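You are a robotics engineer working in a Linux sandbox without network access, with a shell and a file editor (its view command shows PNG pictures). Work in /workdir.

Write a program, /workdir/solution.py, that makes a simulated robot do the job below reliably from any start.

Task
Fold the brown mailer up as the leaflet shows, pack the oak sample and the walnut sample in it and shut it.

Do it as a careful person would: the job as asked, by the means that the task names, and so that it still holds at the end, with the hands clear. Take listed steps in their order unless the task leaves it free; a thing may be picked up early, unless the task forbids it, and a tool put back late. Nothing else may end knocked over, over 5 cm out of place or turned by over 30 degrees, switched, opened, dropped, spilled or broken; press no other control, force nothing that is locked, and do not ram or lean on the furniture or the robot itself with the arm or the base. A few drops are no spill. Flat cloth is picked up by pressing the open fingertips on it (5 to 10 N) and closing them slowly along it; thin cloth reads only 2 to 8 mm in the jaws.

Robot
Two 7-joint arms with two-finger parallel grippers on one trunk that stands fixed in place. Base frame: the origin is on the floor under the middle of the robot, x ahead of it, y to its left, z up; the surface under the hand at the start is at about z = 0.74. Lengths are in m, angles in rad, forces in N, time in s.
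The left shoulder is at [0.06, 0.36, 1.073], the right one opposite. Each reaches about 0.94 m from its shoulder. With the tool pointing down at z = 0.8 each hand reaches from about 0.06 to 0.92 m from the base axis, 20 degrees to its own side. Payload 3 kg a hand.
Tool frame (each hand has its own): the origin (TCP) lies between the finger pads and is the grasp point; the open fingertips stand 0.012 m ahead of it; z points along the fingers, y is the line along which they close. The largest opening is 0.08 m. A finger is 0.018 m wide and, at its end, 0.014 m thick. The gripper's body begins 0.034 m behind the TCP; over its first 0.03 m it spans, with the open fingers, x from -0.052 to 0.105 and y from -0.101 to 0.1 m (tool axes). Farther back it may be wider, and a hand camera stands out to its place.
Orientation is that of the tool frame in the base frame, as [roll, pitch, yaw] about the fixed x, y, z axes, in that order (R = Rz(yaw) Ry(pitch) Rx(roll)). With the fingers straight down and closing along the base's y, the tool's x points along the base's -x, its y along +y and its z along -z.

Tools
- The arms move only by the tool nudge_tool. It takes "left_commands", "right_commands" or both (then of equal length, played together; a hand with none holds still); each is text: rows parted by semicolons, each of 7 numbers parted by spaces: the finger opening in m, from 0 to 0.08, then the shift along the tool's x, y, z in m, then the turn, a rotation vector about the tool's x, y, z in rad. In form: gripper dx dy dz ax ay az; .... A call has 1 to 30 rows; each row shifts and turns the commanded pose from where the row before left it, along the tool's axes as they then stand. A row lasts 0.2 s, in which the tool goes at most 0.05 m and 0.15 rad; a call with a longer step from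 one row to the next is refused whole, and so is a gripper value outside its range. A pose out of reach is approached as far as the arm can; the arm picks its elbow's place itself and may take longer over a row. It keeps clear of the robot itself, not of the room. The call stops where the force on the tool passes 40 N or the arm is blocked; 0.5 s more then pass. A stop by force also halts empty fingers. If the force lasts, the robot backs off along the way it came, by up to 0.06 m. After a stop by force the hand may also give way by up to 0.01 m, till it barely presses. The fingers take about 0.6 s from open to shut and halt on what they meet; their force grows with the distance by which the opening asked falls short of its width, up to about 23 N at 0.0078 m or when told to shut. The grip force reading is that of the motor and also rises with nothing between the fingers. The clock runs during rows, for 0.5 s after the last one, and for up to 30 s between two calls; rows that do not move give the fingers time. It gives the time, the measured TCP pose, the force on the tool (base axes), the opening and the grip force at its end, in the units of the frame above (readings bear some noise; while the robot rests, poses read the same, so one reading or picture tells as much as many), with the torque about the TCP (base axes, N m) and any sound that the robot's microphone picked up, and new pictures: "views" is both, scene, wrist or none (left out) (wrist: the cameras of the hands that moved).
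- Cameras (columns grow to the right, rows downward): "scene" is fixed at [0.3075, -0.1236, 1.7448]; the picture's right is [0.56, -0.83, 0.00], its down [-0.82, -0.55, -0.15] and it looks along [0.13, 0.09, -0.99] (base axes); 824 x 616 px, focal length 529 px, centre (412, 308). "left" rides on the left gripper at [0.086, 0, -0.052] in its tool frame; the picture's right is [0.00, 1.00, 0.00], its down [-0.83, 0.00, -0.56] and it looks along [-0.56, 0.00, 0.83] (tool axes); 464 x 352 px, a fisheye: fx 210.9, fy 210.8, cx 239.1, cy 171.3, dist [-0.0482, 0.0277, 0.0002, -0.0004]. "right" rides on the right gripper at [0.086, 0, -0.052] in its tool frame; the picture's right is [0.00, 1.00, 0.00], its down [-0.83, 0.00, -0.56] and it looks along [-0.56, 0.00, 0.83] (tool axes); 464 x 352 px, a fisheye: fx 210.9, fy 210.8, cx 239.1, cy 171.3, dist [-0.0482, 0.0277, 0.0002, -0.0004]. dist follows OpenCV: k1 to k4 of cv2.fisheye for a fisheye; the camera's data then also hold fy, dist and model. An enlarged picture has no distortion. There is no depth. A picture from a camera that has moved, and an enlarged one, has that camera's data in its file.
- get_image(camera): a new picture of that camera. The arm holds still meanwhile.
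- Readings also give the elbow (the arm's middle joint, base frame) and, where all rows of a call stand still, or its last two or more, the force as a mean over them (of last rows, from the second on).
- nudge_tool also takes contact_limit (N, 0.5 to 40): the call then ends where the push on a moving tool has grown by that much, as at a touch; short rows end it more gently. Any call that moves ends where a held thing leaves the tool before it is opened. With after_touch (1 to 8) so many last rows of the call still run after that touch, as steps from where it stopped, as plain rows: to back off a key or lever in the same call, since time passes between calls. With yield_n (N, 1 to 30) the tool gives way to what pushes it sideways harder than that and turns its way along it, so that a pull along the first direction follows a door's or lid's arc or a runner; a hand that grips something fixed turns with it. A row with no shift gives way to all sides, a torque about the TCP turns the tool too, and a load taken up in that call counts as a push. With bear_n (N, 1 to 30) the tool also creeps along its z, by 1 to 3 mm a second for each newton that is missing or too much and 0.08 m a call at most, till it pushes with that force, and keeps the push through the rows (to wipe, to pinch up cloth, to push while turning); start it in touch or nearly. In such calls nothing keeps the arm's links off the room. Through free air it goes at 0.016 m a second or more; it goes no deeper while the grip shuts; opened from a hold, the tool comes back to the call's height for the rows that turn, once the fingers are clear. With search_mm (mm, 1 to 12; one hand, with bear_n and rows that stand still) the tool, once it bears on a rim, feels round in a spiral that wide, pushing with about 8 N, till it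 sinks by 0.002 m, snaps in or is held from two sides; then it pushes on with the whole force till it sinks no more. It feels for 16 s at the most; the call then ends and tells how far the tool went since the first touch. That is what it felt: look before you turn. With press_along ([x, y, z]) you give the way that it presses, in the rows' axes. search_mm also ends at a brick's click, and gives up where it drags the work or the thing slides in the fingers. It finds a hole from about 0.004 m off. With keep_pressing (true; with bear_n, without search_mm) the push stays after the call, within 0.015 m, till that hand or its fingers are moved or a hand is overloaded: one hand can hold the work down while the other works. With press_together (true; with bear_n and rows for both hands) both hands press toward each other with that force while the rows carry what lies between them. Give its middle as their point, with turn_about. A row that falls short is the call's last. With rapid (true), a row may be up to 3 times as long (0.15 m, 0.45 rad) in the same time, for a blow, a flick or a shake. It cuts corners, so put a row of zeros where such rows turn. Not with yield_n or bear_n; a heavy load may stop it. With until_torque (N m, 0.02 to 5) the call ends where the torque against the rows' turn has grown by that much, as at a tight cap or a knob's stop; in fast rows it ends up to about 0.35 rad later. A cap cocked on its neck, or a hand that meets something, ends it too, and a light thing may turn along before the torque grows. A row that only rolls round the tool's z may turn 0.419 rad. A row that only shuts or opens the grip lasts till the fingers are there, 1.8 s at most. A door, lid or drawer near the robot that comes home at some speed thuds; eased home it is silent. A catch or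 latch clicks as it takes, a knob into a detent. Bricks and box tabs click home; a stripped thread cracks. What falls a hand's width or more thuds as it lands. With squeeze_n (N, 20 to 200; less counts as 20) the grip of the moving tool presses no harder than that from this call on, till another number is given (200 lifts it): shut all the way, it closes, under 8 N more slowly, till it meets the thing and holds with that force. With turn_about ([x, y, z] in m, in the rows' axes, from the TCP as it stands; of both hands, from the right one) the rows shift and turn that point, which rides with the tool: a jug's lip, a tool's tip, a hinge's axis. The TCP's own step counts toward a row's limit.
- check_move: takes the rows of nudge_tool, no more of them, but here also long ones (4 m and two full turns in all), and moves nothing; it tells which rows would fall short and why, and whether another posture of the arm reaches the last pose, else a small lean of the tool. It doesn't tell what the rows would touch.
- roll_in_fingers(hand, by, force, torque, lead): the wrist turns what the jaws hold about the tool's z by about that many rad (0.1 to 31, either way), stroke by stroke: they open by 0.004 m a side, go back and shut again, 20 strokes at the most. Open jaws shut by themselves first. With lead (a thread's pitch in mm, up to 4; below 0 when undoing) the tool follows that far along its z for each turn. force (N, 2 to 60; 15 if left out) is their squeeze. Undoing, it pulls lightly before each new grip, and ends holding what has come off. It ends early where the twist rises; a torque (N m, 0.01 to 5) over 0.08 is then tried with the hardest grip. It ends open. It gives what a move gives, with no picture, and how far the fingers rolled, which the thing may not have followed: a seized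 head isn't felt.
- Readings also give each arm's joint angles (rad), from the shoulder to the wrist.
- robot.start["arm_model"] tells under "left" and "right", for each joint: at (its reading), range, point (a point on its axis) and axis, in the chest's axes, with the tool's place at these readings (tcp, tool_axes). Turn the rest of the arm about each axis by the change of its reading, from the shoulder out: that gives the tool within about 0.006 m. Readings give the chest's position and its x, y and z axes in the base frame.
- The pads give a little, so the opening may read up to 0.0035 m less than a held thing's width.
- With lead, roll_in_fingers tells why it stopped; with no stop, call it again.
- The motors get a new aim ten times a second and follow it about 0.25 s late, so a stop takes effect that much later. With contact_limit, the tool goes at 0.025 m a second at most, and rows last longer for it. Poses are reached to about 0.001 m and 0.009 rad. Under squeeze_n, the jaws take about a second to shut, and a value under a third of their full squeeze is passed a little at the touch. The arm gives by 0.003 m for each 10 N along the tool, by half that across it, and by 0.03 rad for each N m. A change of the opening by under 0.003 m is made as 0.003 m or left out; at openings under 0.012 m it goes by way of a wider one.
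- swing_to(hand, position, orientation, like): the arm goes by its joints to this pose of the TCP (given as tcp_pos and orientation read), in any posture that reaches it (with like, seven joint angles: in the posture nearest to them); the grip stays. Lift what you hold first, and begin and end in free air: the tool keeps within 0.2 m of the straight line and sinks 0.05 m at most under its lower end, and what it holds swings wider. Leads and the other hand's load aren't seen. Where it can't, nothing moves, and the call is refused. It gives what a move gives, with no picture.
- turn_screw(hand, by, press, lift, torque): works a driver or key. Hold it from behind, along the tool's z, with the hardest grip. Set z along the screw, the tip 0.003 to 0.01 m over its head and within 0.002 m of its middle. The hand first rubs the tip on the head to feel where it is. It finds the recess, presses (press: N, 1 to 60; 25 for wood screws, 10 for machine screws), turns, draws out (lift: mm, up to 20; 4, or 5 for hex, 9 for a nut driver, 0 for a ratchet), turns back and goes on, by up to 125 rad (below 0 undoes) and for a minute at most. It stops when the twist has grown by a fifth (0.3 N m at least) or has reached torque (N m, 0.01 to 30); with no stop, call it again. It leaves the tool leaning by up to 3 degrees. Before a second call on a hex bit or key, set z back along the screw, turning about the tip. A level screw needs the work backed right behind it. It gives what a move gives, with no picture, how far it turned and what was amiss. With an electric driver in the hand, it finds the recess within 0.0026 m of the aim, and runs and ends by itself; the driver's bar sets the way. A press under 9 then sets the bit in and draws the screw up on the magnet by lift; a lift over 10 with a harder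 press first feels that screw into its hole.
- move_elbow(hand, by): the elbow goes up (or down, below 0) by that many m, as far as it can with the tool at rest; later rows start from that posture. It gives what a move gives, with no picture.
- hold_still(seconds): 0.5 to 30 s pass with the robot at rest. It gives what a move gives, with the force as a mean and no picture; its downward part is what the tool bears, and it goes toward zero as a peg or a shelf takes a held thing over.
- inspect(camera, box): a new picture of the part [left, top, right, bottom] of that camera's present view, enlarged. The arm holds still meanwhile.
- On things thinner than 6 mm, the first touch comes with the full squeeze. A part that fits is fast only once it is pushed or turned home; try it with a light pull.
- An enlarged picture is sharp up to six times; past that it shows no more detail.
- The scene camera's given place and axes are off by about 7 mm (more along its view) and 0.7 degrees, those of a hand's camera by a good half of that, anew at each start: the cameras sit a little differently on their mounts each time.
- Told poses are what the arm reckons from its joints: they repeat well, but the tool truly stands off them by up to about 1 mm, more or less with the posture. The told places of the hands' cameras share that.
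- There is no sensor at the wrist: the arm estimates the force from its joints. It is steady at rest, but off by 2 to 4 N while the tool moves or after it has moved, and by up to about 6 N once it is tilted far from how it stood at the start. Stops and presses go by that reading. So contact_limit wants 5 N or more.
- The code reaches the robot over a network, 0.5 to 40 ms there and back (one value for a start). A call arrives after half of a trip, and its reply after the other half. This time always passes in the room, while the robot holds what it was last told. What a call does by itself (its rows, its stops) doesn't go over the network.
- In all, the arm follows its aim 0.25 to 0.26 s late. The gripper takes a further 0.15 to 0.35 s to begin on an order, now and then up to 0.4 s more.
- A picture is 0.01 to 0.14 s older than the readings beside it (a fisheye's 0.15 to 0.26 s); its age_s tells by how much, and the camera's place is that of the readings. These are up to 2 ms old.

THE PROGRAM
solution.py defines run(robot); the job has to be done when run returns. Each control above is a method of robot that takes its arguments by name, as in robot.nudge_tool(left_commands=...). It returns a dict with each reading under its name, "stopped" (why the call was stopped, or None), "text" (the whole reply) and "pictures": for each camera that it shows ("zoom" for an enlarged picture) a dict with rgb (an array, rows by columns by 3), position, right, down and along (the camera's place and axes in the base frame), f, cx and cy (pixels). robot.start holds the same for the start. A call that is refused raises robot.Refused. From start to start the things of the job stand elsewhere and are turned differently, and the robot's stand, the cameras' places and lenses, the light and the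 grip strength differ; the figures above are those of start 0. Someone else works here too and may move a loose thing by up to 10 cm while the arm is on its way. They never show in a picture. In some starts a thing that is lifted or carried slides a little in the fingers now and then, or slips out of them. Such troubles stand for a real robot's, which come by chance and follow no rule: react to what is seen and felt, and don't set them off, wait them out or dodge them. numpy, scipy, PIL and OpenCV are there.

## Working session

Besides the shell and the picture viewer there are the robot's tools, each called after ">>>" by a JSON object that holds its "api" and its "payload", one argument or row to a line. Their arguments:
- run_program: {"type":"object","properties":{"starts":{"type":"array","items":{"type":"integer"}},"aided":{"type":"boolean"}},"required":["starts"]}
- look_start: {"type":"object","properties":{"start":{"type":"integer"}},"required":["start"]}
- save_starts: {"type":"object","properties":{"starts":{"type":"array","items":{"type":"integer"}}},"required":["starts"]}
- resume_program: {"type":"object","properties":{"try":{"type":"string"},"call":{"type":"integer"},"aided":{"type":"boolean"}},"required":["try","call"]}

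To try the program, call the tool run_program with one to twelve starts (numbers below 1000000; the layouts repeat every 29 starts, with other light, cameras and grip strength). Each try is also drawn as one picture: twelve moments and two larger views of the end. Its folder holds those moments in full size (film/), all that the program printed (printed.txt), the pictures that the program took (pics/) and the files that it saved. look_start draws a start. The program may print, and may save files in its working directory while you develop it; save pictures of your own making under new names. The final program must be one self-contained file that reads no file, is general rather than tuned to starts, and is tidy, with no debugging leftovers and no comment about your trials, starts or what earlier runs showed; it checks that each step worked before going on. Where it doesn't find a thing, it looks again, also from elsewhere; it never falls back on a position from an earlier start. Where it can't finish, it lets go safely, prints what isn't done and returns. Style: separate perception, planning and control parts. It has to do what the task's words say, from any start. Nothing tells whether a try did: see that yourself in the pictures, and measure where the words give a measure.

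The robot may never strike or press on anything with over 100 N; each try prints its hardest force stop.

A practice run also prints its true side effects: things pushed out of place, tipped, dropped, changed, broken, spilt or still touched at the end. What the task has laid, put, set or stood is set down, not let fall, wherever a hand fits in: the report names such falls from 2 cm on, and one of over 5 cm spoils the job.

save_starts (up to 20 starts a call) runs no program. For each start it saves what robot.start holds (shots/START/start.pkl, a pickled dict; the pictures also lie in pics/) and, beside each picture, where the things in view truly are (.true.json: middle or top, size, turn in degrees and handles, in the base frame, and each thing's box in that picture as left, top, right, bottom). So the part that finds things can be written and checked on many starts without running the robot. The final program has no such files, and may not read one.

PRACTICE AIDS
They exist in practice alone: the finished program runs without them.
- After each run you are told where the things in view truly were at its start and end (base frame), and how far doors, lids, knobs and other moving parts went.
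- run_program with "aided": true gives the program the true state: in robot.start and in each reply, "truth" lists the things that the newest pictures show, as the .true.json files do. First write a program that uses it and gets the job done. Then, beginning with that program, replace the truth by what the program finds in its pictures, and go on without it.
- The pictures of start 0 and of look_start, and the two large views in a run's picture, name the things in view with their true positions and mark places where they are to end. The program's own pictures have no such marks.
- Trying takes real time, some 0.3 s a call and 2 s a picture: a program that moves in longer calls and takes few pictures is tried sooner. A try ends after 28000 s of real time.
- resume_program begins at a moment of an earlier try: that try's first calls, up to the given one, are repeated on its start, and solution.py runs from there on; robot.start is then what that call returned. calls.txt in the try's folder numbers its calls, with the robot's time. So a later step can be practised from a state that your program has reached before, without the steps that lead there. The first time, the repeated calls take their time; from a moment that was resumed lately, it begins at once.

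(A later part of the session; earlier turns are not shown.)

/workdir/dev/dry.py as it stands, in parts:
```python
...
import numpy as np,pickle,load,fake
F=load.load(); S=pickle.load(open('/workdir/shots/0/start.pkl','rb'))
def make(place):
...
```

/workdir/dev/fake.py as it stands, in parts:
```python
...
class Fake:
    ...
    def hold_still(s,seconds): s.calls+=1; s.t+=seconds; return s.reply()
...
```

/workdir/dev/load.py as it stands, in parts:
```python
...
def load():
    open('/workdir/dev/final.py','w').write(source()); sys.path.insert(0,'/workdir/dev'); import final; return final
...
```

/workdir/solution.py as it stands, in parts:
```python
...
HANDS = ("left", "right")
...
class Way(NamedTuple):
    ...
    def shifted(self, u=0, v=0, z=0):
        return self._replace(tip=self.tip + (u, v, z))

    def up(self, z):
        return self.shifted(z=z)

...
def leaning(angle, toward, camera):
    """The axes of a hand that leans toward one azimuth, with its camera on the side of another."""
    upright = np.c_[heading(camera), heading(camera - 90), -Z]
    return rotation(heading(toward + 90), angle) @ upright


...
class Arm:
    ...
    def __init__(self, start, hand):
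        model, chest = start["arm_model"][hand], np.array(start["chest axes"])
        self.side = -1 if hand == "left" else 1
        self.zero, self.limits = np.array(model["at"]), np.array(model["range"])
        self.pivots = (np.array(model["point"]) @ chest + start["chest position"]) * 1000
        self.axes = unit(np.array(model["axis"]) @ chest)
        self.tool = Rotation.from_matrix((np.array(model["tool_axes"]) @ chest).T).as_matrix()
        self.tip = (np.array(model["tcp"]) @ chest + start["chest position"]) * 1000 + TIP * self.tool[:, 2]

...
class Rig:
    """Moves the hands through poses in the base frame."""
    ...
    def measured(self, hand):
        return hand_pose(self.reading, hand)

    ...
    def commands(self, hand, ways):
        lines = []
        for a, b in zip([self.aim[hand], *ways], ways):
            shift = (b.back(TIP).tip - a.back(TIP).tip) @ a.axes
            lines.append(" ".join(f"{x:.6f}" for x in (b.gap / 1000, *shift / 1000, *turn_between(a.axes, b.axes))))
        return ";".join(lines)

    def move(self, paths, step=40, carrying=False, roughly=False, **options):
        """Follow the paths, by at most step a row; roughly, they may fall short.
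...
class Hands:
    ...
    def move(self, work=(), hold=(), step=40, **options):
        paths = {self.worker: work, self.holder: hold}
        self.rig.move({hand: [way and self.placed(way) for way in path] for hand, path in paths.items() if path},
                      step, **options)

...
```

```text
truly, parts that move: brown mailer left front ear turns from 90 (shut) to 0 (open) degrees: -0 at the start, -13.7 to 142.8 on the way, 89.5 at the end; brown mailer front wall turns from 90 (shut) to 0 (open) degrees: 0 at the start, 0 to 141.4 on the way, 89.2 at the end; brown mailer right inner wall turns from 90 (shut) to 0 (open) degrees: 0 at the start, 0 to 105 on the way, 90.8 at the end; brown mailer right wall top turns from 90 (shut) to 0 (open) degrees: 0 at the start, -0.4 to 96.3 on the way, 88.5 at the end; brown mailer left outer wall turns from 90 (shut) to 0 (open) degrees: -0 at the start, -0 to 90.4 on the way, 89.5 at the end; brown mailer left wall top turns from 90 (shut) to 0 (open) degrees: 0 at the start, -0.4 to 99.3 on the way, 89.8 at the end; brown mailer right outer wall turns from 90 (shut) to 0 (open) degrees: -0 at the start, -2.2 to 90.4 on the way, 89.5 at the end; brown mailer left inner wall turns from 90 (shut) to 0 (open) degrees: 0 at the start, 0 to 104.5 on the way, 89.5 at the end
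Could not make room on the bench: the sample has moved
The samples are packed and the mailer is shut.

start 137: the program ran to its end; ended at 836 s after 482 calls; force stops 0; side effects: none; picture: runs/100_start137/film.png
truly, at the start (base frame, m): brown mailer middle [0.447, 0.134, 0.741], turned -69.0 degrees; oak sample middle [0.455, -0.156, 0.748], turned -106.0 degrees; brown mailer inside top [0.451, 0.136, 0.743], turned -69.0 degrees; walnut sample middle [0.726, -0.013, 0.748], turned 176.0 degrees; end bracket middle [0.575, -0.238, 0.757], turned 5.0 degrees; brown mailer left back ear middle [0.485, 0.272, 0.741], turned to 0.0 degrees (shut 90.0, open 0.0); brown mailer left outer wall middle [0.402, 0.25, 0.741], turned to -0.0 degrees (shut 90.0, open 0.0); brown mailer back wall middle [0.528, 0.166, 0.741], turned to -0.0 degrees (shut 90.0, open 0.0); brown mailer left wall top middle [0.39, 0.281, 0.741], turned to 0.0 degrees (shut 90.0, open 0.0); brown mailer left lid wing middle [0.57, 0.295, 0.741], turned to 0.0 degrees (shut 90.0, open 0.0); chain link middle [0.463, -0.325, 0.757], turned 0.0 degrees; brown mailer left inner wall middle [0.378, 0.312, 0.741], turned to 0.0 degrees (shut 90.0, open 0.0); brown mailer lid middle [0.608, 0.197, 0.741], turned to -0.0 degrees (shut 90.0, open 0.0); brown mailer left front ear middle [0.326, 0.21, 0.741], turned to -0.0 degrees (shut 90.0, open 0.0); brown mailer right inner wall middle [0.517, -0.044, 0.741], turned to 0.0 degrees (shut 90.0, open 0.0); brown mailer front wall middle [0.367, 0.103, 0.741], turned to 0.0 degrees (shut 90.0, open 0.0)
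truly, at the end (base frame, m): brown mailer right wall top middle [0.521, -0.04, 0.803], turned to 88.0 degrees (shut 90.0, open 0.0); brown mailer right lid wing middle [0.523, -0.032, 0.778], turned to 89.0 degrees (shut 90.0, open 0.0); brown mailer right outer wall middle [0.521, -0.043, 0.772], turned to 89.5 degrees (shut 90.0, open 0.0); brown mailer right inner wall middle [0.522, -0.036, 0.773], turned to 91.4 degrees (shut 90.0, open 0.0); mailer leaflet middle [0.914, 0.185, 0.873], turned -91.0 degrees; brown mailer left wall top middle [0.538, 0.14, 0.803], turned to 89.0 degrees (shut 90.0, open 0.0); brown mailer lid middle [0.53, 0.05, 0.8], turned to 91.3 degrees (shut 90.0, open 0.0); brown mailer left lid wing middle [0.538, 0.132, 0.778], turned to 89.0 degrees (shut 90.0, open 0.0); brown mailer left outer wall middle [0.539, 0.143, 0.772], turned to 89.5 degrees (shut 90.0, open 0.0); brown mailer left inner wall middle [0.538, 0.136, 0.773], turned to 90.4 degrees (shut 90.0, open 0.0); brown mailer front wall middle [0.473, 0.055, 0.772], turned to 89.3 degrees (shut 90.0, open 0.0); brown mailer tuck flap middle [0.476, 0.055, 0.771], turned to 88.3 degrees (shut 90.0, open 0.0); end bracket middle [0.575, -0.238, 0.757], turned 5.0 degrees; brown mailer back wall middle [0.586, 0.045, 0.772], turned to 91.1 degrees (shut 90.0, open 0.0); chain link middle [0.463, -0.325, 0.757], turned 0.0 degrees; chain link middle [0.458, -0.42, 0.757], turned -6.0 degrees
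truly, parts that move: brown mailer left back ear turns from 90 (shut) to 0 (open) degrees: 0 at the start, -15.8 to 145.4 on the way, 89.5 at the end; brown mailer left outer wall turns from 90 (shut) to 0 (open) degrees: -0 at the start, -0 to 90.4 on the way, 89.5 at the end; brown mailer back wall turns from 90 (shut) to 0 (open) degrees: -0 at the start, -0 to 143.3 on the way, 91.1 at the end; brown mailer left wall top turns from 90 (shut) to 0 (open) degrees: 0 at the start, -0.4 to 99.2 on the way, 89 at the end; brown mailer left lid wing turns from 90 (shut) to 0 (open) degrees: 0 at the start, 0 to 153.3 on the way, 89 at the end; brown mailer left inner wall turns from 90 (shut) to 0 (open) degrees: 0 at the start, 0 to 108 on the way, 90.4 at the end; brown mailer lid turns from 90 (shut) to 0 (open) degrees: -0 at the start, -0 to 91.3 on the way, 91.3 at the end; brown mailer left front ear turns from 90 (shut) to 0 (open) degrees: -0 at the start, -12.4 to 143.8 on the way, 89.5 at the end
The samples are packed and the mailer is shut.

start 138: the program ran to its end; ended at 854 s after 495 calls; force stops 0; side effects: none; picture: runs/100_start138/film.png
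truly, at the start (base frame, m): brown mailer middle [0.394, 0.08, 0.741], turned -69.0 degrees; oak sample middle [0.363, -0.188, 0.748], turned 91.0 degrees; brown mailer inside top [0.398, 0.081, 0.743], turned -69.0 degrees; walnut sample middle [0.572, -0.227, 0.748], turned 92.0 degrees; mailer leaflet middle [0.799, 0.113, 0.873], turned -89.0 degrees; brown mailer tuck flap middle [0.632, 0.17, 0.741], turned to -0.0 degrees (shut 90.0, open 0.0); end bracket middle [0.475, -0.438, 0.757], turned 5.0 degrees; brown mailer lid middle [0.555, 0.141, 0.741], turned to -0.0 degrees (shut 90.0, open 0.0); brown mailer right lid wing middle [0.593, 0.043, 0.741], turned to 0.0 degrees (shut 90.0, open 0.0); brown mailer left lid wing middle [0.519, 0.239, 0.741], turned to 0.0 degrees (shut 90.0, open 0.0); brown mailer back wall middle [0.476, 0.111, 0.741], turned to -0.0 degrees (shut 90.0, open 0.0); brown mailer right inner wall middle [0.462, -0.099, 0.741], turned to 0.0 degrees (shut 90.0, open 0.0); brown mailer right back ear middle [0.515, 0.003, 0.741], turned to 0.0 degrees (shut 90.0, open 0.0); chain link middle [0.363, -0.525, 0.757], turned 0.0 degrees; brown mailer right wall top middle [0.45, -0.068, 0.741], turned to 0.0 degrees (shut 90.0, open 0.0); brown mailer left back ear middle [0.434, 0.218, 0.741], turned to 0.0 degrees (shut 90.0, open 0.0)
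truly, at the end (base frame, m): brown mailer right wall top middle [0.499, -0.052, 0.803], turned to 88.8 degrees (shut 90.0, open 0.0); mailer leaflet middle [0.799, 0.113, 0.873], turned -89.0 degrees; brown mailer right lid wing middle [0.5, -0.044, 0.778], turned to 89.9 degrees (shut 90.0, open 0.0); brown mailer right outer wall middle [0.499, -0.055, 0.772], turned to 89.5 degrees (shut 90.0, open 0.0); brown mailer right inner wall middle [0.499, -0.048, 0.773], turned to 90.5 degrees (shut 90.0, open 0.0); brown mailer left wall top middle [0.497, 0.128, 0.803], turned to 89.1 degrees (shut 90.0, open 0.0); brown mailer lid middle [0.498, 0.038, 0.801], turned to 90.8 degrees (shut 90.0, open 0.0); brown mailer left lid wing middle [0.497, 0.12, 0.778], turned to 89.6 degrees (shut 90.0, open 0.0); brown mailer left outer wall middle [0.497, 0.132, 0.772], turned to 89.5 degrees (shut 90.0, open 0.0); brown mailer left inner wall middle [0.497, 0.125, 0.773], turned to 90.2 degrees (shut 90.0, open 0.0); brown mailer front wall middle [0.441, 0.037, 0.772], turned to 89.2 degrees (shut 90.0, open 0.0); knurled screw middle [0.668, 0.443, 0.764], turned 90.0 degrees; brown mailer back wall middle [0.554, 0.039, 0.772], turned to 91.2 degrees (shut 90.0, open 0.0); screw stand middle [0.668, 0.473, 0.753], turned -90.0 degrees; knurled screw middle [0.668, 0.503, 0.764], turned 90.0 degrees; green polishing drum middle [0.578, 0.483, 0.749], turned 90.0 degrees
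truly, parts that move: brown mailer tuck flap turns from 90 (shut) to 0 (open) degrees: -0 at the start, -21.1 to 116.1 on the way, 88.8 at the end; brown mailer lid turns from 90 (shut) to 0 (open) degrees: -0 at the start, -0 to 90.8 on the way, 90.8 at the end; brown mailer right lid wing turns from 90 (shut) to 0 (open) degrees: 0 at the start, -0.4 to 151.6 on the way, 89.9 at the end; brown mailer left lid wing turns from 90 (shut) to 0 (open) degrees: 0 at the start, -0.2 to 151.1 on the way, 89.6 at the end; brown mailer back wall turns from 90 (shut) to 0 (open) degrees: -0 at the start, -0 to 143.9 on the way, 91.2 at the end; brown mailer right inner wall turns from 90 (shut) to 0 (open) degrees: 0 at the start, 0 to 110.8 on the way, 90.5 at the end; brown mailer right back ear turns from 90 (shut) to 0 (open) degrees: 0 at the start, -17.3 to 144.3 on the way, 89.5 at the end; brown mailer right wall top turns from 90 (shut) to 0 (open) degrees: 0 at the start, -0.4 to 93.2 on the way, 88.8 at the end
Could not pack the first sample: the sample has slid in the jaws
The samples are packed and the mailer is shut.

start 140: the program ran to its end; ended at 802 s after 462 calls; force stops 0; side effects: none; picture: runs/100_start140/film.png
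truly, at the start (base frame, m): brown mailer middle [0.431, 0.191, 0.741], turned -89.0 degrees; oak sample middle [0.421, -0.183, 0.748], turned -78.0 degrees; brown mailer inside top [0.435, 0.191, 0.743], turned -89.0 degrees; walnut sample middle [0.555, -0.085, 0.748], turned 36.0 degrees; brown mailer left back ear middle [0.514, 0.308, 0.741], turned to 0.0 degrees (shut 90.0, open 0.0); brown mailer left inner wall middle [0.427, 0.382, 0.741], turned to 0.0 degrees (shut 90.0, open 0.0); brown mailer left lid wing middle [0.602, 0.299, 0.741], turned to 0.0 degrees (shut 90.0, open 0.0); brown mailer left wall top middle [0.428, 0.349, 0.741], turned to 0.0 degrees (shut 90.0, open 0.0); brown mailer left outer wall middle [0.428, 0.315, 0.741], turned to -0.0 degrees (shut 90.0, open 0.0); red sanding drum middle [0.543, 0.593, 0.75], turned 90.0 degrees; brown mailer back wall middle [0.518, 0.193, 0.741], turned to -0.0 degrees (shut 90.0, open 0.0); brown mailer lid middle [0.603, 0.194, 0.741], turned to -0.0 degrees (shut 90.0, open 0.0); brown mailer left front ear middle [0.343, 0.305, 0.741], turned to -0.0 degrees (shut 90.0, open 0.0); end bracket middle [0.525, -0.288, 0.757], turned 5.0 degrees; knurled screw middle [0.718, 0.593, 0.764], turned 90.0 degrees; brown mailer tuck flap middle [0.685, 0.196, 0.741], turned to -0.0 degrees (shut 90.0, open 0.0)
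truly, at the end (base frame, m): brown mailer right wall top middle [0.522, 0.01, 0.803], turned to 89.3 degrees (shut 90.0, open 0.0); brown mailer right lid wing middle [0.523, 0.018, 0.778], turned to 89.5 degrees (shut 90.0, open 0.0); brown mailer right outer wall middle [0.522, 0.007, 0.772], turned to 89.5 degrees (shut 90.0, open 0.0); brown mailer right inner wall middle [0.522, 0.014, 0.773], turned to 90.0 degrees (shut 90.0, open 0.0); brown mailer left wall top middle [0.532, 0.19, 0.803], turned to 89.8 degrees (shut 90.0, open 0.0); brown mailer lid middle [0.527, 0.1, 0.8], turned to 91.2 degrees (shut 90.0, open 0.0); mailer leaflet middle [0.847, 0.095, 0.873], turned -91.0 degrees; brown mailer left lid wing middle [0.532, 0.182, 0.778], turned to 89.0 degrees (shut 90.0, open 0.0); brown mailer left outer wall middle [0.532, 0.194, 0.772], turned to 89.5 degrees (shut 90.0, open 0.0); brown mailer front wall middle [0.47, 0.103, 0.772], turned to 89.2 degrees (shut 90.0, open 0.0); brown mailer tuck flap middle [0.473, 0.103, 0.771], turned to 88.4 degrees (shut 90.0, open 0.0); brown mailer left inner wall middle [0.532, 0.186, 0.773], turned to 89.5 degrees (shut 90.0, open 0.0); brown mailer back wall middle [0.583, 0.097, 0.772], turned to 91.2 degrees (shut 90.0, open 0.0); end bracket middle [0.525, -0.288, 0.757], turned 5.0 degrees; chain link middle [0.413, -0.375, 0.757], turned 0.0 degrees
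truly, parts that move: brown mailer left back ear turns from 90 (shut) to 0 (open) degrees: 0 at the start, -17.1 to 143.5 on the way, 89.5 at the end; brown mailer left inner wall turns from 90 (shut) to 0 (open) degrees: 0 at the start, 0 to 103.7 on the way, 89.5 at the end; brown mailer left lid wing turns from 90 (shut) to 0 (open) degrees: 0 at the start, -0.1 to 151.5 on the way, 89 at the end; brown mailer left wall top turns from 90 (shut) to 0 (open) degrees: 0 at the start, -0.3 to 98.3 on the way, 89.8 at the end; brown mailer left outer wall turns from 90 (shut) to 0 (open) degrees: -0 at the start, -0 to 90.4 on the way, 89.5 at the end; brown mailer back wall turns from 90 (shut) to 0 (open) degrees: -0 at the start, -0 to 143.9 on the way, 91.2 at the end; brown mailer lid turns from 90 (shut) to 0 (open) degrees: -0 at the start, -0 to 91.2 on the way, 91.2 at the end; brown mailer left front ear turns from 90 (shut) to 0 (open) degrees: -0 at the start, -10.8 to 145.5 on the way, 89.5 at the end
Could not make room on the bench: the sample has moved
The samples are packed and the mailer is shut.

start 142: the program ran to its end; ended at 811 s after 487 calls; force stops 0; side effects: none; picture: runs/100_start142/film.png
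truly, at the start (base frame, m): brown mailer middle [0.403, 0.164, 0.741], turned -102.0 degrees; oak sample middle [0.389, -0.181, 0.748], turned 69.0 degrees; brown mailer inside top [0.407, 0.163, 0.743], turned -102.0 degrees; walnut sample middle [0.571, -0.081, 0.748], turned 158.0 degrees; brown mailer left lid wing middle [0.594, 0.231, 0.741], turned to 0.0 degrees (shut 90.0, open 0.0); brown mailer left back ear middle [0.51, 0.259, 0.741], turned to 0.0 degrees (shut 90.0, open 0.0); brown mailer lid middle [0.572, 0.129, 0.741], turned to -0.0 degrees (shut 90.0, open 0.0); brown mailer left wall top middle [0.435, 0.318, 0.741], turned to 0.0 degrees (shut 90.0, open 0.0); mailer leaflet middle [0.796, 0.13, 0.873], turned -95.0 degrees; brown mailer left outer wall middle [0.428, 0.285, 0.741], turned to -0.0 degrees (shut 90.0, open 0.0); brown mailer left inner wall middle [0.442, 0.351, 0.741], turned to 0.0 degrees (shut 90.0, open 0.0); brown mailer back wall middle [0.489, 0.146, 0.741], turned to -0.0 degrees (shut 90.0, open 0.0); brown mailer tuck flap middle [0.652, 0.113, 0.741], turned to -0.0 degrees (shut 90.0, open 0.0); brown mailer right lid wing middle [0.552, 0.027, 0.741], turned to 0.0 degrees (shut 90.0, open 0.0); end bracket middle [0.475, -0.288, 0.757], turned 5.0 degrees; brown mailer right back ear middle [0.464, 0.034, 0.741], turned to 0.0 degrees (shut 90.0, open 0.0)
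truly, at the end (base frame, m): brown mailer middle [0.499, 0.1, 0.741], turned -92.0 degrees; brown mailer right wall top middle [0.496, 0.01, 0.803], turned to 88.1 degrees (shut 90.0, open 0.0); brown mailer right lid wing middle [0.497, 0.018, 0.778], turned to 89.6 degrees (shut 90.0, open 0.0); brown mailer right outer wall middle [0.496, 0.007, 0.772], turned to 89.5 degrees (shut 90.0, open 0.0); brown mailer right inner wall middle [0.496, 0.014, 0.773], turned to 91.2 degrees (shut 90.0, open 0.0); mailer leaflet middle [0.796, 0.13, 0.873], turned -95.0 degrees; brown mailer left wall top middle [0.502, 0.19, 0.803], turned to 88.5 degrees (shut 90.0, open 0.0); brown mailer lid middle [0.499, 0.1, 0.8], turned to 91.2 degrees (shut 90.0, open 0.0); brown mailer left lid wing middle [0.502, 0.182, 0.778], turned to 89.4 degrees (shut 90.0, open 0.0); brown mailer left outer wall middle [0.502, 0.194, 0.772], turned to 89.5 degrees (shut 90.0, open 0.0); brown mailer front wall middle [0.442, 0.102, 0.772], turned to 89.2 degrees (shut 90.0, open 0.0); brown mailer left inner wall middle [0.502, 0.186, 0.773], turned to 90.8 degrees (shut 90.0, open 0.0); brown mailer tuck flap middle [0.445, 0.102, 0.771], turned to 88.4 degrees (shut 90.0, open 0.0); brown mailer back wall middle [0.555, 0.098, 0.772], turned to 91.2 degrees (shut 90.0, open 0.0); end bracket middle [0.475, -0.288, 0.757], turned 5.0 degrees; knurled screw middle [0.668, 0.593, 0.764], turned 90.0 degrees
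truly, parts that move: brown mailer left lid wing turns from 90 (shut) to 0 (open) degrees: 0 at the start, 0 to 150.9 on the way, 89.4 at the end; brown mailer left back ear turns from 90 (shut) to 0 (open) degrees: 0 at the start, -14.6 to 142.4 on the way, 89.5 at the end; brown mailer lid turns from 90 (shut) to 0 (open) degrees: -0 at the start, -0 to 91.2 on the way, 91.2 at the end; brown mailer left wall top turns from 90 (shut) to 0 (open) degrees: 0 at the start, -0.4 to 99.3 on the way, 88.5 at the end; brown mailer left outer wall turns from 90 (shut) to 0 (open) degrees: -0 at the start, -0 to 90.4 on the way, 89.5 at the end; brown mailer left inner wall turns from 90 (shut) to 0 (open) degrees: 0 at the start, 0 to 108.1 on the way, 90.8 at the end; brown mailer back wall turns from 90 (shut) to 0 (open) degrees: -0 at the start, -0 to 143.1 on the way, 91.2 at the end; brown mailer tuck flap turns from 90 (shut) to 0 (open) degrees: -0 at the start, -16.1 to 114.4 on the way, 88.4 at the end
Could not make room on the bench: the sample has moved
Could not make room on the bench: stopped in row 7 (right hand): the held thing left the tool; the commanded pose is now the measured one
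The samples are packed and the mailer is shut.

start 143: the program ran to its end; ended at 684 s after 431 calls; force stops 0; side effects: none; picture: runs/100_start143/film.png
truly, at the start (base frame, m): brown mailer middle [0.437, 0.245, 0.741], turned -61.0 degrees; oak sample middle [0.388, -0.192, 0.748], turned -150.0 degrees; brown mailer inside top [0.44, 0.247, 0.743], turned -61.0 degrees; walnut sample middle [0.453, -0.084, 0.748], turned -170.0 degrees; brown mailer right inner wall middle [0.529, 0.078, 0.741], turned to 0.0 degrees (shut 90.0, open 0.0); end bracket middle [0.525, -0.238, 0.757], turned 5.0 degrees; brown mailer back wall middle [0.513, 0.287, 0.741], turned to -0.0 degrees (shut 90.0, open 0.0); brown mailer right wall top middle [0.513, 0.107, 0.741], turned to 0.0 degrees (shut 90.0, open 0.0); brown mailer right front ear middle [0.417, 0.103, 0.741], turned to -0.0 degrees (shut 90.0, open 0.0); brown mailer left back ear middle [0.456, 0.387, 0.741], turned to 0.0 degrees (shut 90.0, open 0.0); brown mailer left outer wall middle [0.377, 0.354, 0.741], turned to -0.0 degrees (shut 90.0, open 0.0); brown mailer right outer wall middle [0.497, 0.136, 0.741], turned to -0.0 degrees (shut 90.0, open 0.0); brown mailer lid middle [0.588, 0.328, 0.741], turned to -0.0 degrees (shut 90.0, open 0.0); brown mailer left lid wing middle [0.538, 0.42, 0.741], turned to 0.0 degrees (shut 90.0, open 0.0); brown mailer left wall top middle [0.36, 0.383, 0.741], turned to 0.0 degrees (shut 90.0, open 0.0); brown mailer front wall middle [0.361, 0.203, 0.741], turned to 0.0 degrees (shut 90.0, open 0.0)
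truly, at the end (base frame, m): brown mailer middle [0.514, 0.1, 0.741], turned -98.0 degrees; oak sample middle [0.339, -0.195, 0.748], turned -149.0 degrees; brown mailer inside top [0.518, 0.099, 0.743], turned -98.0 degrees; walnut sample middle [0.524, 0.129, 0.751], turned 172.0 degrees; brown mailer tuck flap middle [0.555, 0.094, 0.938], turned to 0.3 degrees (shut 90.0, open 0.0); brown mailer right lid wing middle [0.55, -0.011, 0.858], turned to 0.1 degrees (shut 90.0, open 0.0); brown mailer left lid wing middle [0.579, 0.196, 0.858], turned to -0.2 degrees (shut 90.0, open 0.0); brown mailer left wall top middle [0.527, 0.189, 0.803], turned to 90.2 degrees (shut 90.0, open 0.0); brown mailer right wall top middle [0.502, 0.01, 0.803], turned to 88.4 degrees (shut 90.0, open 0.0); brown mailer lid middle [0.565, 0.093, 0.857], turned to 7.4 degrees (shut 90.0, open 0.0); brown mailer left outer wall middle [0.527, 0.193, 0.772], turned to 89.5 degrees (shut 90.0, open 0.0); brown mailer left inner wall middle [0.526, 0.185, 0.772], turned to 89.1 degrees (shut 90.0, open 0.0); brown mailer right outer wall middle [0.502, 0.007, 0.772], turned to 89.5 degrees (shut 90.0, open 0.0); brown mailer right inner wall middle [0.503, 0.014, 0.773], turned to 90.9 degrees (shut 90.0, open 0.0); end bracket middle [0.525, -0.238, 0.757], turned 5.0 degrees; brown mailer front wall middle [0.458, 0.108, 0.772], turned to 89.2 degrees (shut 90.0, open 0.0)
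truly, parts that move: brown mailer right inner wall turns from 90 (shut) to 0 (open) degrees: 0 at the start, 0 to 109.9 on the way, 90.9 at the end; brown mailer back wall turns from 90 (shut) to 0 (open) degrees: -0 at the start, -0 to 143 on the way, 89.3 at the end; brown mailer right wall top turns from 90 (shut) to 0 (open) degrees: 0 at the start, -0.3 to 98.8 on the way, 88.4 at the end; brown mailer right front ear turns from 90 (shut) to 0 (open) degrees: -0 at the start, -10.8 to 146.4 on the way, 89.5 at the end; brown mailer left back ear turns from 90 (shut) to 0 (open) degrees: 0 at the start, -14.4 to 142.6 on the way, 89.5 at the end; brown mailer left outer wall turns from 90 (shut) to 0 (open) degrees: -0 at the start, -0 to 90.4 on the way, 89.5 at the end; brown mailer right outer wall turns from 90 (shut) to 0 (open) degrees: -0 at the start, -0 to 90.4 on the way, 89.5 at the end; brown mailer lid turns from 90 (shut) to 0 (open) degrees: -0 at the start, -0 to 24.1 on the way, 7.4 at the end
Could not pack the second sample: a pose was out of reach
Could not pack the second sample: a pose was out of reach
Could not pack the second sample: a pose was out of reach
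Could not pack the second sample: a pose was out of reach
Could not pack the second sample: a pose was out of reach
Not done: pack the second sample; fold the right wing; fold the left wing; shut the lid

start 128: the program ran to its end; ended at 859 s after 472 calls; force stops 2, the hardest at 40 N; side effects: none; picture: runs/100_start128/film.png
truly, at the start (base frame, m): brown mailer middle [0.504, 0.187, 0.741], turned 122.0 degrees; oak sample middle [0.373, -0.138, 0.748], turned -80.0 degrees; brown mailer inside top [0.5, 0.185, 0.743], turned 122.0 degrees; walnut sample middle [0.61, -0.195, 0.748], turned 18.0 degrees; mailer leaflet middle [0.805, 0.166, 0.873], turned -90.0 degrees; brown mailer front wall middle [0.577, 0.234, 0.741], turned to 0.0 degrees (shut 90.0, open 0.0); brown mailer right front ear middle [0.515, 0.33, 0.741], turned to -0.0 degrees (shut 90.0, open 0.0); brown mailer left front ear middle [0.638, 0.136, 0.741], turned to -0.0 degrees (shut 90.0, open 0.0); brown mailer right outer wall middle [0.438, 0.292, 0.741], turned to -0.0 degrees (shut 90.0, open 0.0); end bracket middle [0.475, -0.338, 0.757], turned 5.0 degrees; brown mailer right wall top middle [0.42, 0.321, 0.741], turned to 0.0 degrees (shut 90.0, open 0.0); brown mailer left outer wall middle [0.57, 0.082, 0.741], turned to -0.0 degrees (shut 90.0, open 0.0); knurled screw middle [0.668, 0.543, 0.764], turned 90.0 degrees; brown mailer right inner wall middle [0.402, 0.349, 0.741], turned to 0.0 degrees (shut 90.0, open 0.0); brown mailer left wall top middle [0.588, 0.054, 0.741], turned to 0.0 degrees (shut 90.0, open 0.0); brown mailer back wall middle [0.43, 0.141, 0.741], turned to -0.0 degrees (shut 90.0, open 0.0)
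truly, at the end (base frame, m): brown mailer middle [0.497, 0.062, 0.741], turned -89.0 degrees; brown mailer right wall top middle [0.499, -0.028, 0.803], turned to 81.7 degrees (shut 90.0, open 0.0); mailer leaflet middle [0.806, 0.166, 0.873], turned -90.0 degrees; brown mailer right lid wing middle [0.5, -0.02, 0.778], turned to 89.9 degrees (shut 90.0, open 0.0); brown mailer right outer wall middle [0.499, -0.032, 0.772], turned to 89.6 degrees (shut 90.0, open 0.0); brown mailer right inner wall middle [0.499, -0.025, 0.773], turned to 97.6 degrees (shut 90.0, open 0.0); brown mailer left wall top middle [0.495, 0.152, 0.803], turned to 88.8 degrees (shut 90.0, open 0.0); brown mailer lid middle [0.497, 0.062, 0.8], turned to 91.3 degrees (shut 90.0, open 0.0); brown mailer left lid wing middle [0.496, 0.144, 0.778], turned to 90.3 degrees (shut 90.0, open 0.0); brown mailer left outer wall middle [0.495, 0.155, 0.772], turned to 89.5 degrees (shut 90.0, open 0.0); brown mailer left inner wall middle [0.495, 0.148, 0.773], turned to 90.5 degrees (shut 90.0, open 0.0); brown mailer front wall middle [0.44, 0.06, 0.772], turned to 89.3 degrees (shut 90.0, open 0.0); brown mailer tuck flap middle [0.443, 0.06, 0.771], turned to 88.3 degrees (shut 90.0, open 0.0); brown mailer back wall middle [0.553, 0.063, 0.772], turned to 91.1 degrees (shut 90.0, open 0.0); end bracket middle [0.475, -0.338, 0.757], turned 5.0 degrees; knurled screw middle [0.668, 0.543, 0.764], turned 90.0 degrees
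truly, parts that move: brown mailer front wall turns from 90 (shut) to 0 (open) degrees: 0 at the start, 0 to 141.3 on the way, 89.3 at the end; brown mailer right front ear turns from 90 (shut) to 0 (open) degrees: -0 at the start, -13.4 to 146.3 on the way, 89.5 at the end; brown mailer left front ear turns from 90 (shut) to 0 (open) degrees: -0 at the start, -13.4 to 142.5 on the way, 89.5 at the end; brown mailer right outer wall turns from 90 (shut) to 0 (open) degrees: -0 at the start, -1 to 90.4 on the way, 89.6 at the end; brown mailer right wall top turns from 90 (shut) to 0 (open) degrees: 0 at the start, -0.3 to 83.1 on the way, 81.7 at the end; brown mailer left outer wall turns from 90 (shut) to 0 (open) degrees: -0 at the start, -0 to 90.3 on the way, 89.5 at the end; brown mailer right inner wall turns from 90 (shut) to 0 (open) degrees: 0 at the start, 0 to 118.4 on the way, 97.6 at the end; brown mailer left wall top turns from 90 (shut) to 0 (open) degrees: 0 at the start, -0.3 to 98.9 on the way, 88.8 at the end
Could not lay the blank in place: stopped in row 3 (right hand): the force on the tool passed its limit at 40 N (the readings are from after the stop); the commanded pose is now the measured one
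The samples are packed and the mailer is shut.

start 135: the program ran to its end; ended at 771 s after 439 calls; force stops 0; side effects: none; picture: runs/100_start135/film.png
truly, at the start (base frame, m): brown mailer middle [0.452, 0.1, 0.741], turned -26.0 degrees; oak sample middle [0.4, -0.085, 0.748], turned 172.0 degrees; brown mailer inside top [0.453, 0.104, 0.743], turned -26.0 degrees; walnut sample middle [0.363, -0.206, 0.748], turned 136.0 degrees; brown mailer lid middle [0.528, 0.255, 0.741], turned to -0.0 degrees (shut 90.0, open 0.0); brown mailer back wall middle [0.49, 0.178, 0.741], turned to -0.0 degrees (shut 90.0, open 0.0); brown mailer right lid wing middle [0.622, 0.209, 0.741], turned to 0.0 degrees (shut 90.0, open 0.0); brown mailer tuck flap middle [0.564, 0.328, 0.741], turned to -0.0 degrees (shut 90.0, open 0.0); brown mailer right back ear middle [0.593, 0.126, 0.741], turned to 0.0 degrees (shut 90.0, open 0.0); end bracket middle [0.525, -0.338, 0.757], turned 5.0 degrees; brown mailer left lid wing middle [0.435, 0.302, 0.741], turned to 0.0 degrees (shut 90.0, open 0.0); brown mailer left back ear middle [0.387, 0.228, 0.741], turned to 0.0 degrees (shut 90.0, open 0.0); brown mailer right outer wall middle [0.563, 0.045, 0.741], turned to -0.0 degrees (shut 90.0, open 0.0); brown mailer right wall top middle [0.593, 0.03, 0.741], turned to 0.0 degrees (shut 90.0, open 0.0); brown mailer left outer wall middle [0.34, 0.155, 0.741], turned to -0.0 degrees (shut 90.0, open 0.0); brown mailer right inner wall middle [0.623, 0.015, 0.741], turned to 0.0 degrees (shut 90.0, open 0.0)
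truly, at the end (base frame, m): brown mailer right wall top middle [0.533, -0.033, 0.803], turned to 88.0 degrees (shut 90.0, open 0.0); brown mailer right lid wing middle [0.534, -0.025, 0.778], turned to 90.3 degrees (shut 90.0, open 0.0); brown mailer right outer wall middle [0.533, -0.036, 0.772], turned to 89.5 degrees (shut 90.0, open 0.0); brown mailer right inner wall middle [0.533, -0.029, 0.773], turned to 91.4 degrees (shut 90.0, open 0.0); brown mailer left wall top middle [0.528, 0.147, 0.803], turned to 90.2 degrees (shut 90.0, open 0.0); brown mailer lid middle [0.531, 0.057, 0.8], turned to 91.4 degrees (shut 90.0, open 0.0); mailer leaflet middle [0.875, 0.124, 0.873], turned -90.0 degrees; brown mailer left lid wing middle [0.529, 0.139, 0.778], turned to 89.8 degrees (shut 90.0, open 0.0); brown mailer left outer wall middle [0.528, 0.151, 0.772], turned to 89.5 degrees (shut 90.0, open 0.0); brown mailer front wall middle [0.474, 0.055, 0.772], turned to 89.3 degrees (shut 90.0, open 0.0); brown mailer left inner wall middle [0.528, 0.143, 0.772], turned to 89.2 degrees (shut 90.0, open 0.0); brown mailer back wall middle [0.586, 0.059, 0.772], turned to 91.0 degrees (shut 90.0, open 0.0); end bracket middle [0.525, -0.338, 0.757], turned 5.0 degrees; knurled screw middle [0.718, 0.543, 0.764], turned 90.0 degrees; chain link middle [0.413, -0.425, 0.757], turned 0.0 degrees; screw stand middle [0.718, 0.573, 0.753], turned -90.0 degrees
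truly, parts that move: brown mailer lid turns from 90 (shut) to 0 (open) degrees: -0 at the start, -0 to 91.4 on the way, 91.4 at the end; brown mailer back wall turns from 90 (shut) to 0 (open) degrees: -0 at the start, -0 to 142.1 on the way, 91 at the end; brown mailer right lid wing turns from 90 (shut) to 0 (open) degrees: 0 at the start, 0 to 152.5 on the way, 90.3 at the end; brown mailer tuck flap turns from 90 (shut) to 0 (open) degrees: -0 at the start, -17.7 to 117.7 on the way, 88.2 at the end; brown mailer right back ear turns from 90 (shut) to 0 (open) degrees: 0 at the start, -12.6 to 142.1 on the way, 89.5 at the end; brown mailer left lid wing turns from 90 (shut) to 0 (open) degrees: 0 at the start, 0 to 151.7 on the way, 89.8 at the end; brown mailer left back ear turns from 90 (shut) to 0 (open) degrees: 0 at the start, -12.6 to 144.3 on the way, 89.5 at the end; brown mailer right outer wall turns from 90 (shut) to 0 (open) degrees: -0 at the start, -0.3 to 90.4 on the way, 89.5 at the end
The samples are packed and the mailer is shut.

start 119: the program ran to its end; ended at 853 s after 494 calls; force stops 0; side effects: none; picture: runs/100_start119/film.png
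truly, at the start (base frame, m): brown mailer middle [0.575, 0.148, 0.741], turned -173.0 degrees; oak sample middle [0.776, -0.162, 0.748], turned 53.0 degrees; brown mailer inside top [0.575, 0.144, 0.743], turned -173.0 degrees; walnut sample middle [0.799, 0.01, 0.748], turned 55.0 degrees; brown mailer tuck flap middle [0.607, -0.105, 0.741], turned to -0.0 degrees (shut 90.0, open 0.0); brown mailer lid middle [0.596, -0.023, 0.741], turned to -0.0 degrees (shut 90.0, open 0.0); brown mailer left lid wing middle [0.7, -0.011, 0.741], turned to 0.0 degrees (shut 90.0, open 0.0); brown mailer front wall middle [0.564, 0.234, 0.741], turned to 0.0 degrees (shut 90.0, open 0.0); brown mailer right lid wing middle [0.493, -0.037, 0.741], turned to 0.0 degrees (shut 90.0, open 0.0); brown mailer right front ear middle [0.45, 0.218, 0.741], turned to -0.0 degrees (shut 90.0, open 0.0); mailer leaflet middle [0.768, 0.482, 0.873], turned -42.0 degrees; brown mailer left front ear middle [0.678, 0.247, 0.741], turned to -0.0 degrees (shut 90.0, open 0.0); brown mailer back wall middle [0.586, 0.061, 0.741], turned to -0.0 degrees (shut 90.0, open 0.0); brown mailer left back ear middle [0.7, 0.077, 0.741], turned to 0.0 degrees (shut 90.0, open 0.0); end bracket middle [0.928, -0.115, 0.757], turned 50.0 degrees; chain link middle [0.911, -0.256, 0.757], turned 45.0 degrees
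truly, at the end (base frame, m): mailer leaflet middle [0.768, 0.482, 0.873], turned -42.0 degrees; brown mailer right wall top middle [0.538, 0.097, 0.803], turned to 88.1 degrees (shut 90.0, open 0.0); brown mailer right lid wing middle [0.539, 0.105, 0.778], turned to 89.0 degrees (shut 90.0, open 0.0); brown mailer right outer wall middle [0.539, 0.093, 0.772], turned to 89.5 degrees (shut 90.0, open 0.0); brown mailer right inner wall middle [0.538, 0.101, 0.773], turned to 91.2 degrees (shut 90.0, open 0.0); brown mailer left wall top middle [0.53, 0.277, 0.803], turned to 89.3 degrees (shut 90.0, open 0.0); brown mailer lid middle [0.534, 0.187, 0.8], turned to 91.3 degrees (shut 90.0, open 0.0); brown mailer left lid wing middle [0.531, 0.269, 0.778], turned to 89.4 degrees (shut 90.0, open 0.0); brown mailer left outer wall middle [0.53, 0.28, 0.772], turned to 89.5 degrees (shut 90.0, open 0.0); brown mailer front wall middle [0.477, 0.184, 0.772], turned to 89.3 degrees (shut 90.0, open 0.0); brown mailer tuck flap middle [0.48, 0.184, 0.771], turned to 88.3 degrees (shut 90.0, open 0.0); brown mailer left inner wall middle [0.53, 0.273, 0.773], turned to 90.1 degrees (shut 90.0, open 0.0); brown mailer back wall middle [0.59, 0.19, 0.772], turned to 91.1 degrees (shut 90.0, open 0.0)
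truly, parts that move: brown mailer tuck flap turns from 90 (shut) to 0 (open) degrees: -0 at the start, -17.7 to 115.3 on the way, 88.3 at the end; brown mailer lid turns from 90 (shut) to 0 (open) degrees: -0 at the start, -0 to 91.3 on the way, 91.3 at the end; brown mailer left lid wing turns from 90 (shut) to 0 (open) degrees: 0 at the start, 0 to 151.4 on the way, 89.4 at the end; brown mailer front wall turns from 90 (shut) to 0 (open) degrees: 0 at the start, 0 to 140.8 on the way, 89.3 at the end; brown mailer right lid wing turns from 90 (shut) to 0 (open) degrees: 0 at the start, 0 to 149.2 on the way, 89 at the end; brown mailer right front ear turns from 90 (shut) to 0 (open) degrees: -0 at the start, -12.3 to 145.8 on the way, 89.5 at the end; brown mailer left front ear turns from 90 (shut) to 0 (open) degrees: -0 at the start, -12.3 to 143.7 on the way, 89.5 at the end; brown mailer back wall turns from 90 (shut) to 0 (open) degrees: -0 at the start, -0.1 to 143.4 on the way, 91.1 at the end
Could not pack the first sample: the sample has slid in the jaws
The samples are packed and the mailer is shut.

start 141: the program ran to its end; ended at 777 s after 444 calls; force stops 0; side effects: none; picture: runs/100_start141/film.png
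truly, at the start (base frame, m): brown mailer middle [0.343, 0.092, 0.741], turned -98.0 degrees; oak sample middle [0.347, -0.199, 0.748], turned -169.0 degrees; brown mailer inside top [0.347, 0.092, 0.743], turned -98.0 degrees; walnut sample middle [0.481, -0.196, 0.748], turned 137.0 degrees; brown mailer left lid wing middle [0.529, 0.171, 0.741], turned to 0.0 degrees (shut 90.0, open 0.0); mailer leaflet middle [0.793, 0.124, 0.873], turned -87.0 degrees; brown mailer tuck flap middle [0.595, 0.056, 0.741], turned to -0.0 degrees (shut 90.0, open 0.0); brown mailer lid middle [0.514, 0.068, 0.741], turned to -0.0 degrees (shut 90.0, open 0.0); brown mailer left back ear middle [0.444, 0.194, 0.741], turned to 0.0 degrees (shut 90.0, open 0.0); brown mailer back wall middle [0.429, 0.08, 0.741], turned to -0.0 degrees (shut 90.0, open 0.0); brown mailer right lid wing middle [0.5, -0.036, 0.741], turned to 0.0 degrees (shut 90.0, open 0.0); brown mailer left outer wall middle [0.361, 0.215, 0.741], turned to -0.0 degrees (shut 90.0, open 0.0); brown mailer left wall top middle [0.365, 0.249, 0.741], turned to 0.0 degrees (shut 90.0, open 0.0); brown mailer left inner wall middle [0.37, 0.282, 0.741], turned to 0.0 degrees (shut 90.0, open 0.0); end bracket middle [0.475, -0.388, 0.757], turned 5.0 degrees; brown mailer right back ear middle [0.412, -0.034, 0.741], turned to 0.0 degrees (shut 90.0, open 0.0)
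truly, at the end (base frame, m): brown mailer right wall top middle [0.505, -0.019, 0.803], turned to 88.7 degrees (shut 90.0, open 0.0); brown mailer right lid wing middle [0.505, -0.011, 0.778], turned to 89.4 degrees (shut 90.0, open 0.0); brown mailer right outer wall middle [0.505, -0.022, 0.772], turned to 89.5 degrees (shut 90.0, open 0.0); brown mailer right inner wall middle [0.504, -0.015, 0.773], turned to 90.6 degrees (shut 90.0, open 0.0); brown mailer left wall top middle [0.485, 0.161, 0.803], turned to 89.2 degrees (shut 90.0, open 0.0); brown mailer lid middle [0.496, 0.071, 0.8], turned to 91.4 degrees (shut 90.0, open 0.0); mailer leaflet middle [0.793, 0.124, 0.873], turned -87.0 degrees; brown mailer left lid wing middle [0.487, 0.153, 0.778], turned to 90.4 degrees (shut 90.0, open 0.0); brown mailer left outer wall middle [0.485, 0.164, 0.772], turned to 89.5 degrees (shut 90.0, open 0.0); brown mailer front wall middle [0.439, 0.065, 0.772], turned to 89.3 degrees (shut 90.0, open 0.0); brown mailer left inner wall middle [0.486, 0.157, 0.773], turned to 90.1 degrees (shut 90.0, open 0.0); knurled screw middle [0.668, 0.493, 0.764], turned 90.0 degrees; brown mailer back wall middle [0.551, 0.077, 0.772], turned to 91.0 degrees (shut 90.0, open 0.0); screw stand middle [0.668, 0.523, 0.753], turned -90.0 degrees; red sanding drum middle [0.493, 0.493, 0.75], turned 90.0 degrees; green polishing drum middle [0.578, 0.533, 0.749], turned 90.0 degrees
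truly, parts that move: brown mailer left lid wing turns from 90 (shut) to 0 (open) degrees: 0 at the start, -0.4 to 152.4 on the way, 90.4 at the end; brown mailer tuck flap turns from 90 (shut) to 0 (open) degrees: -0 at the start, -18.2 to 117 on the way, 88.2 at the end; brown mailer lid turns from 90 (shut) to 0 (open) degrees: -0 at the start, -0 to 91.4 on the way, 91.4 at the end; brown mailer left back ear turns from 90 (shut) to 0 (open) degrees: 0 at the start, -16.1 to 141.8 on the way, 89.5 at the end; brown mailer back wall turns from 90 (shut) to 0 (open) degrees: -0 at the start, -0 to 143.4 on the way, 91 at the end; brown mailer right lid wing turns from 90 (shut) to 0 (open) degrees: 0 at the start, 0 to 151 on the way, 89.4 at the end; brown mailer left outer wall turns from 90 (shut) to 0 (open) degrees: -0 at the start, -0 to 90.4 on the way, 89.5 at the end; brown mailer left wall top turns from 90 (shut) to 0 (open) degrees: 0 at the start, -0.4 to 99.2 on the way, 89.2 at the end
The samples are packed and the mailer is shut.
```

```bash
cd /workdir; md5sum solution.py; cp solution.py dev/final_100.py; tail -95 runs/100_start143/calls.txt | awk '{printf "%s:%s ", $1, substr($4,1,5)}'; echo; ls runs/100_start143/pics | tail -12; echo; sed -n 40,100p runs/100_start128/calls.txt | awk '{printf "%s:%s:%s ", $1,$2, substr($4,1,5)}'; ls runs/100_start128/pics | head -44 | grep png | tr '\n' ' '
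```

```text
882cd28bff3ef605f1584fd3f3fce520  solution.py
337:get_i 338:get_i 339:hold_ 340:get_i 341:nudge 342:nudge 343:nudge 344:nudge 345:nudge 346:nudge 347:hold_ 348:get_i 349:get_i 350:swing 351:swing 352:hold_ 353:get_i 354:get_i 355:swing 356:swing 357:nudge 358:hold_ 359:get_i 360:nudge 361:nudge 362:nudge 363:swing 364:swing 365:hold_ 366:get_i 367:get_i 368:hold_ 369:get_i 370:get_i 371:swing 372:swing 373:nudge 374:hold_ 375:get_i 376:nudge 377:nudge 378:nudge 379:swing 380:swing 381:hold_ 382:get_i 383:get_i 384:hold_ 385:get_i 386:get_i 387:swing 388:swing 389:nudge 390:hold_ 391:get_i 392:nudge 393:nudge 394:nudge 395:swing 396:swing 397:hold_ 398:get_i 399:get_i 400:hold_ 401:get_i 402:get_i 403:swing 404:swing 405:nudge 406:hold_ 407:get_i 408:nudge 409:nudge 410:nudge 411:swing 412:swing 413:hold_ 414:get_i 415:get_i 416:hold_ 417:get_i 418:get_i 419:swing 420:swing 421:nudge 422:hold_ 423:get_i 424:nudge 425:nudge 426:nudge 427:swing 428:swing 429:hold_ 430:get_i 431:get_i 
462_right.json
462_right.png
465_left.json
465_left.png
466_right.json
466_right.png
471_right.json
471_right.png
478_left.json
478_left.png
479_right.json
479_right.png

40:48.7:get_i 41:49.9:swing 42:51.4:swing 43:52.5:hold_ 44:52.5:get_i 45:52.5:get_i 46:58.1:swing 47:59.9:nudge 48:60.9:hold_ 49:61.0:get_i 50:62.1:nudge 51:63.2:hold_ 52:63.2:get_i 53:64.0:nudge 54:65.0:hold_ 55:65.0:get_i 56:65.8:nudge 57:67.2:nudge 58:68.7:nudge 59:71.2:nudge 60:72.8:nudge 61:74.5:nudge 62:75.5:nudge 63:78.5:nudge 64:82.2:swing 65:83.3:hold_ 66:83.3:get_i 67:83.3:get_i 68:88.5:swing 69:90.0:swing 70:91.7:nudge 71:92.7:hold_ 72:92.8:get_i 73:92.8:get_i 74:94.7:nudge 75:99.8:nudge 76:100.8:nudge 77:101.7:nudge 78:107.2:nudge 79:109.2:swing 80:115.2:swing 81:116.3:hold_ 82:116.3:get_i 83:116.4:get_i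 84:120.8:swing 85:122.6:swing 86:124.5:nudge 87:125.5:hold_ 88:125.6:get_i 89:125.6:get_i 90:127.5:nudge 91:131.4:nudge 92:132.4:nudge 93:133.8:nudge 94:135.1:nudge 95:137.0:nudge 96:138.3:swing 97:140.6:swing 98:141.6:hold_ 99:141.6:get_i 100:141.7:get_i 000_left.png 000_right.png 000_scene.png 005_left.png 006_right.png 015_left.png 016_right.png 023_left.png 024_right.png 028_left.png 029_right.png 032_left.png 033_right.png 040_left.png 041_right.png 046_left.png 047_right.png 052_left.png 053_right.png 058_right.png 062_right.png 065_right.png 
```

View /workdir/runs/100_start143/film.png

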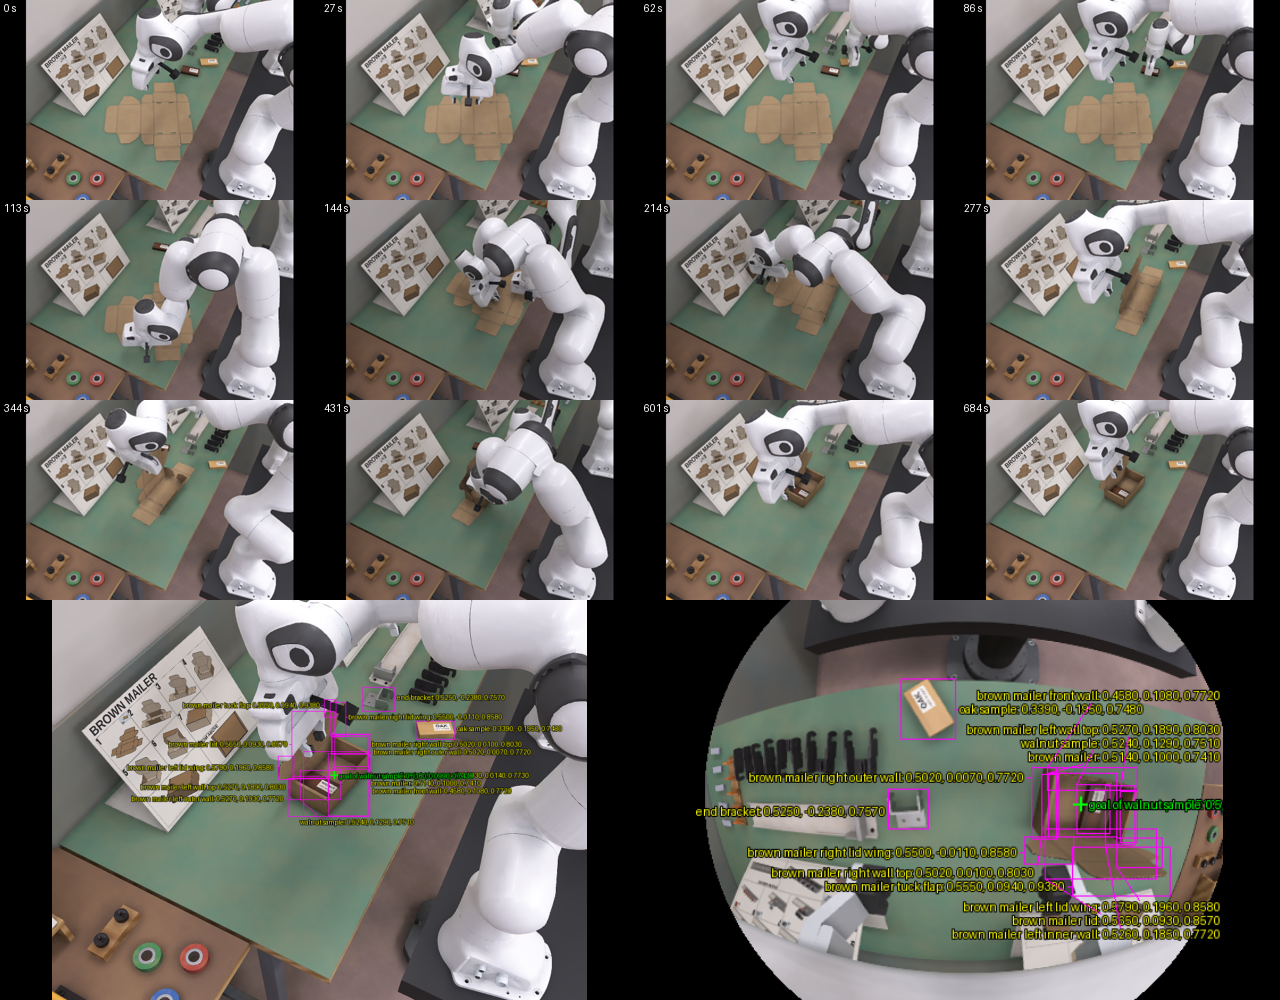

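```bash
cd /workdir && cat > /tmp/t.py <<'EOF'


def run(robot):
    import pickle
    np.set_printoptions(precision=2, suppress=True, linewidth=200)
    S = pickle.load(open('/workdir/shots/0/start.pkl', 'rb'))
    r = robot.hold_still(seconds=.5); robot_start = r
    rig = Rig.__new__(Rig); rig.robot, rig.reading, rig.clicks = robot, r, 0; rig.aim = {h: rig.measured(h) for h in HANDS}
    a = rig.aim['right']; print(a.tip, np.array(r['right_joint angles']), r['right_elbow']); print(np.array(S['arm_model']['right']['range']).T)
    def chk(name, ways):
        rows = rig.rows({'right': ways}, 40)['right']
        print(name, robot.check_move(right_commands=rig.commands('right', rows[:30]))['text'][:420].replace('\n', ' | '))
    chk('down', [a.up(-60), a.up(-85), a.up(-130)])
    for dx in (20, 40): chk('dx%d' % dx, [a.shifted(dx), a.shifted(dx, 0, -130)])
    for l in (-6, -12):
        b = a._replace(axes=leaning(4 + l, 211, 211)); chk('lean%d' % l, [b, b.up(-130)])
    b = a._replace(axes=leaning(4, 241, 241)); chk('az241', [b, b.up(-130)])
    b = a._replace(axes=leaning(4, 181, 181)); chk('az181', [b, b.up(-130)])
    try: rig.move({'right': [a.up(-100)]}, 30)
    except Trouble as t: print(t, rig.reading['text'][:200], rig.measured('right').tip, rig.reading['right_joint angles'])
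EOF
cat dev/final_100.py /tmp/t.py > solution.py
```

```text
(no output)
```

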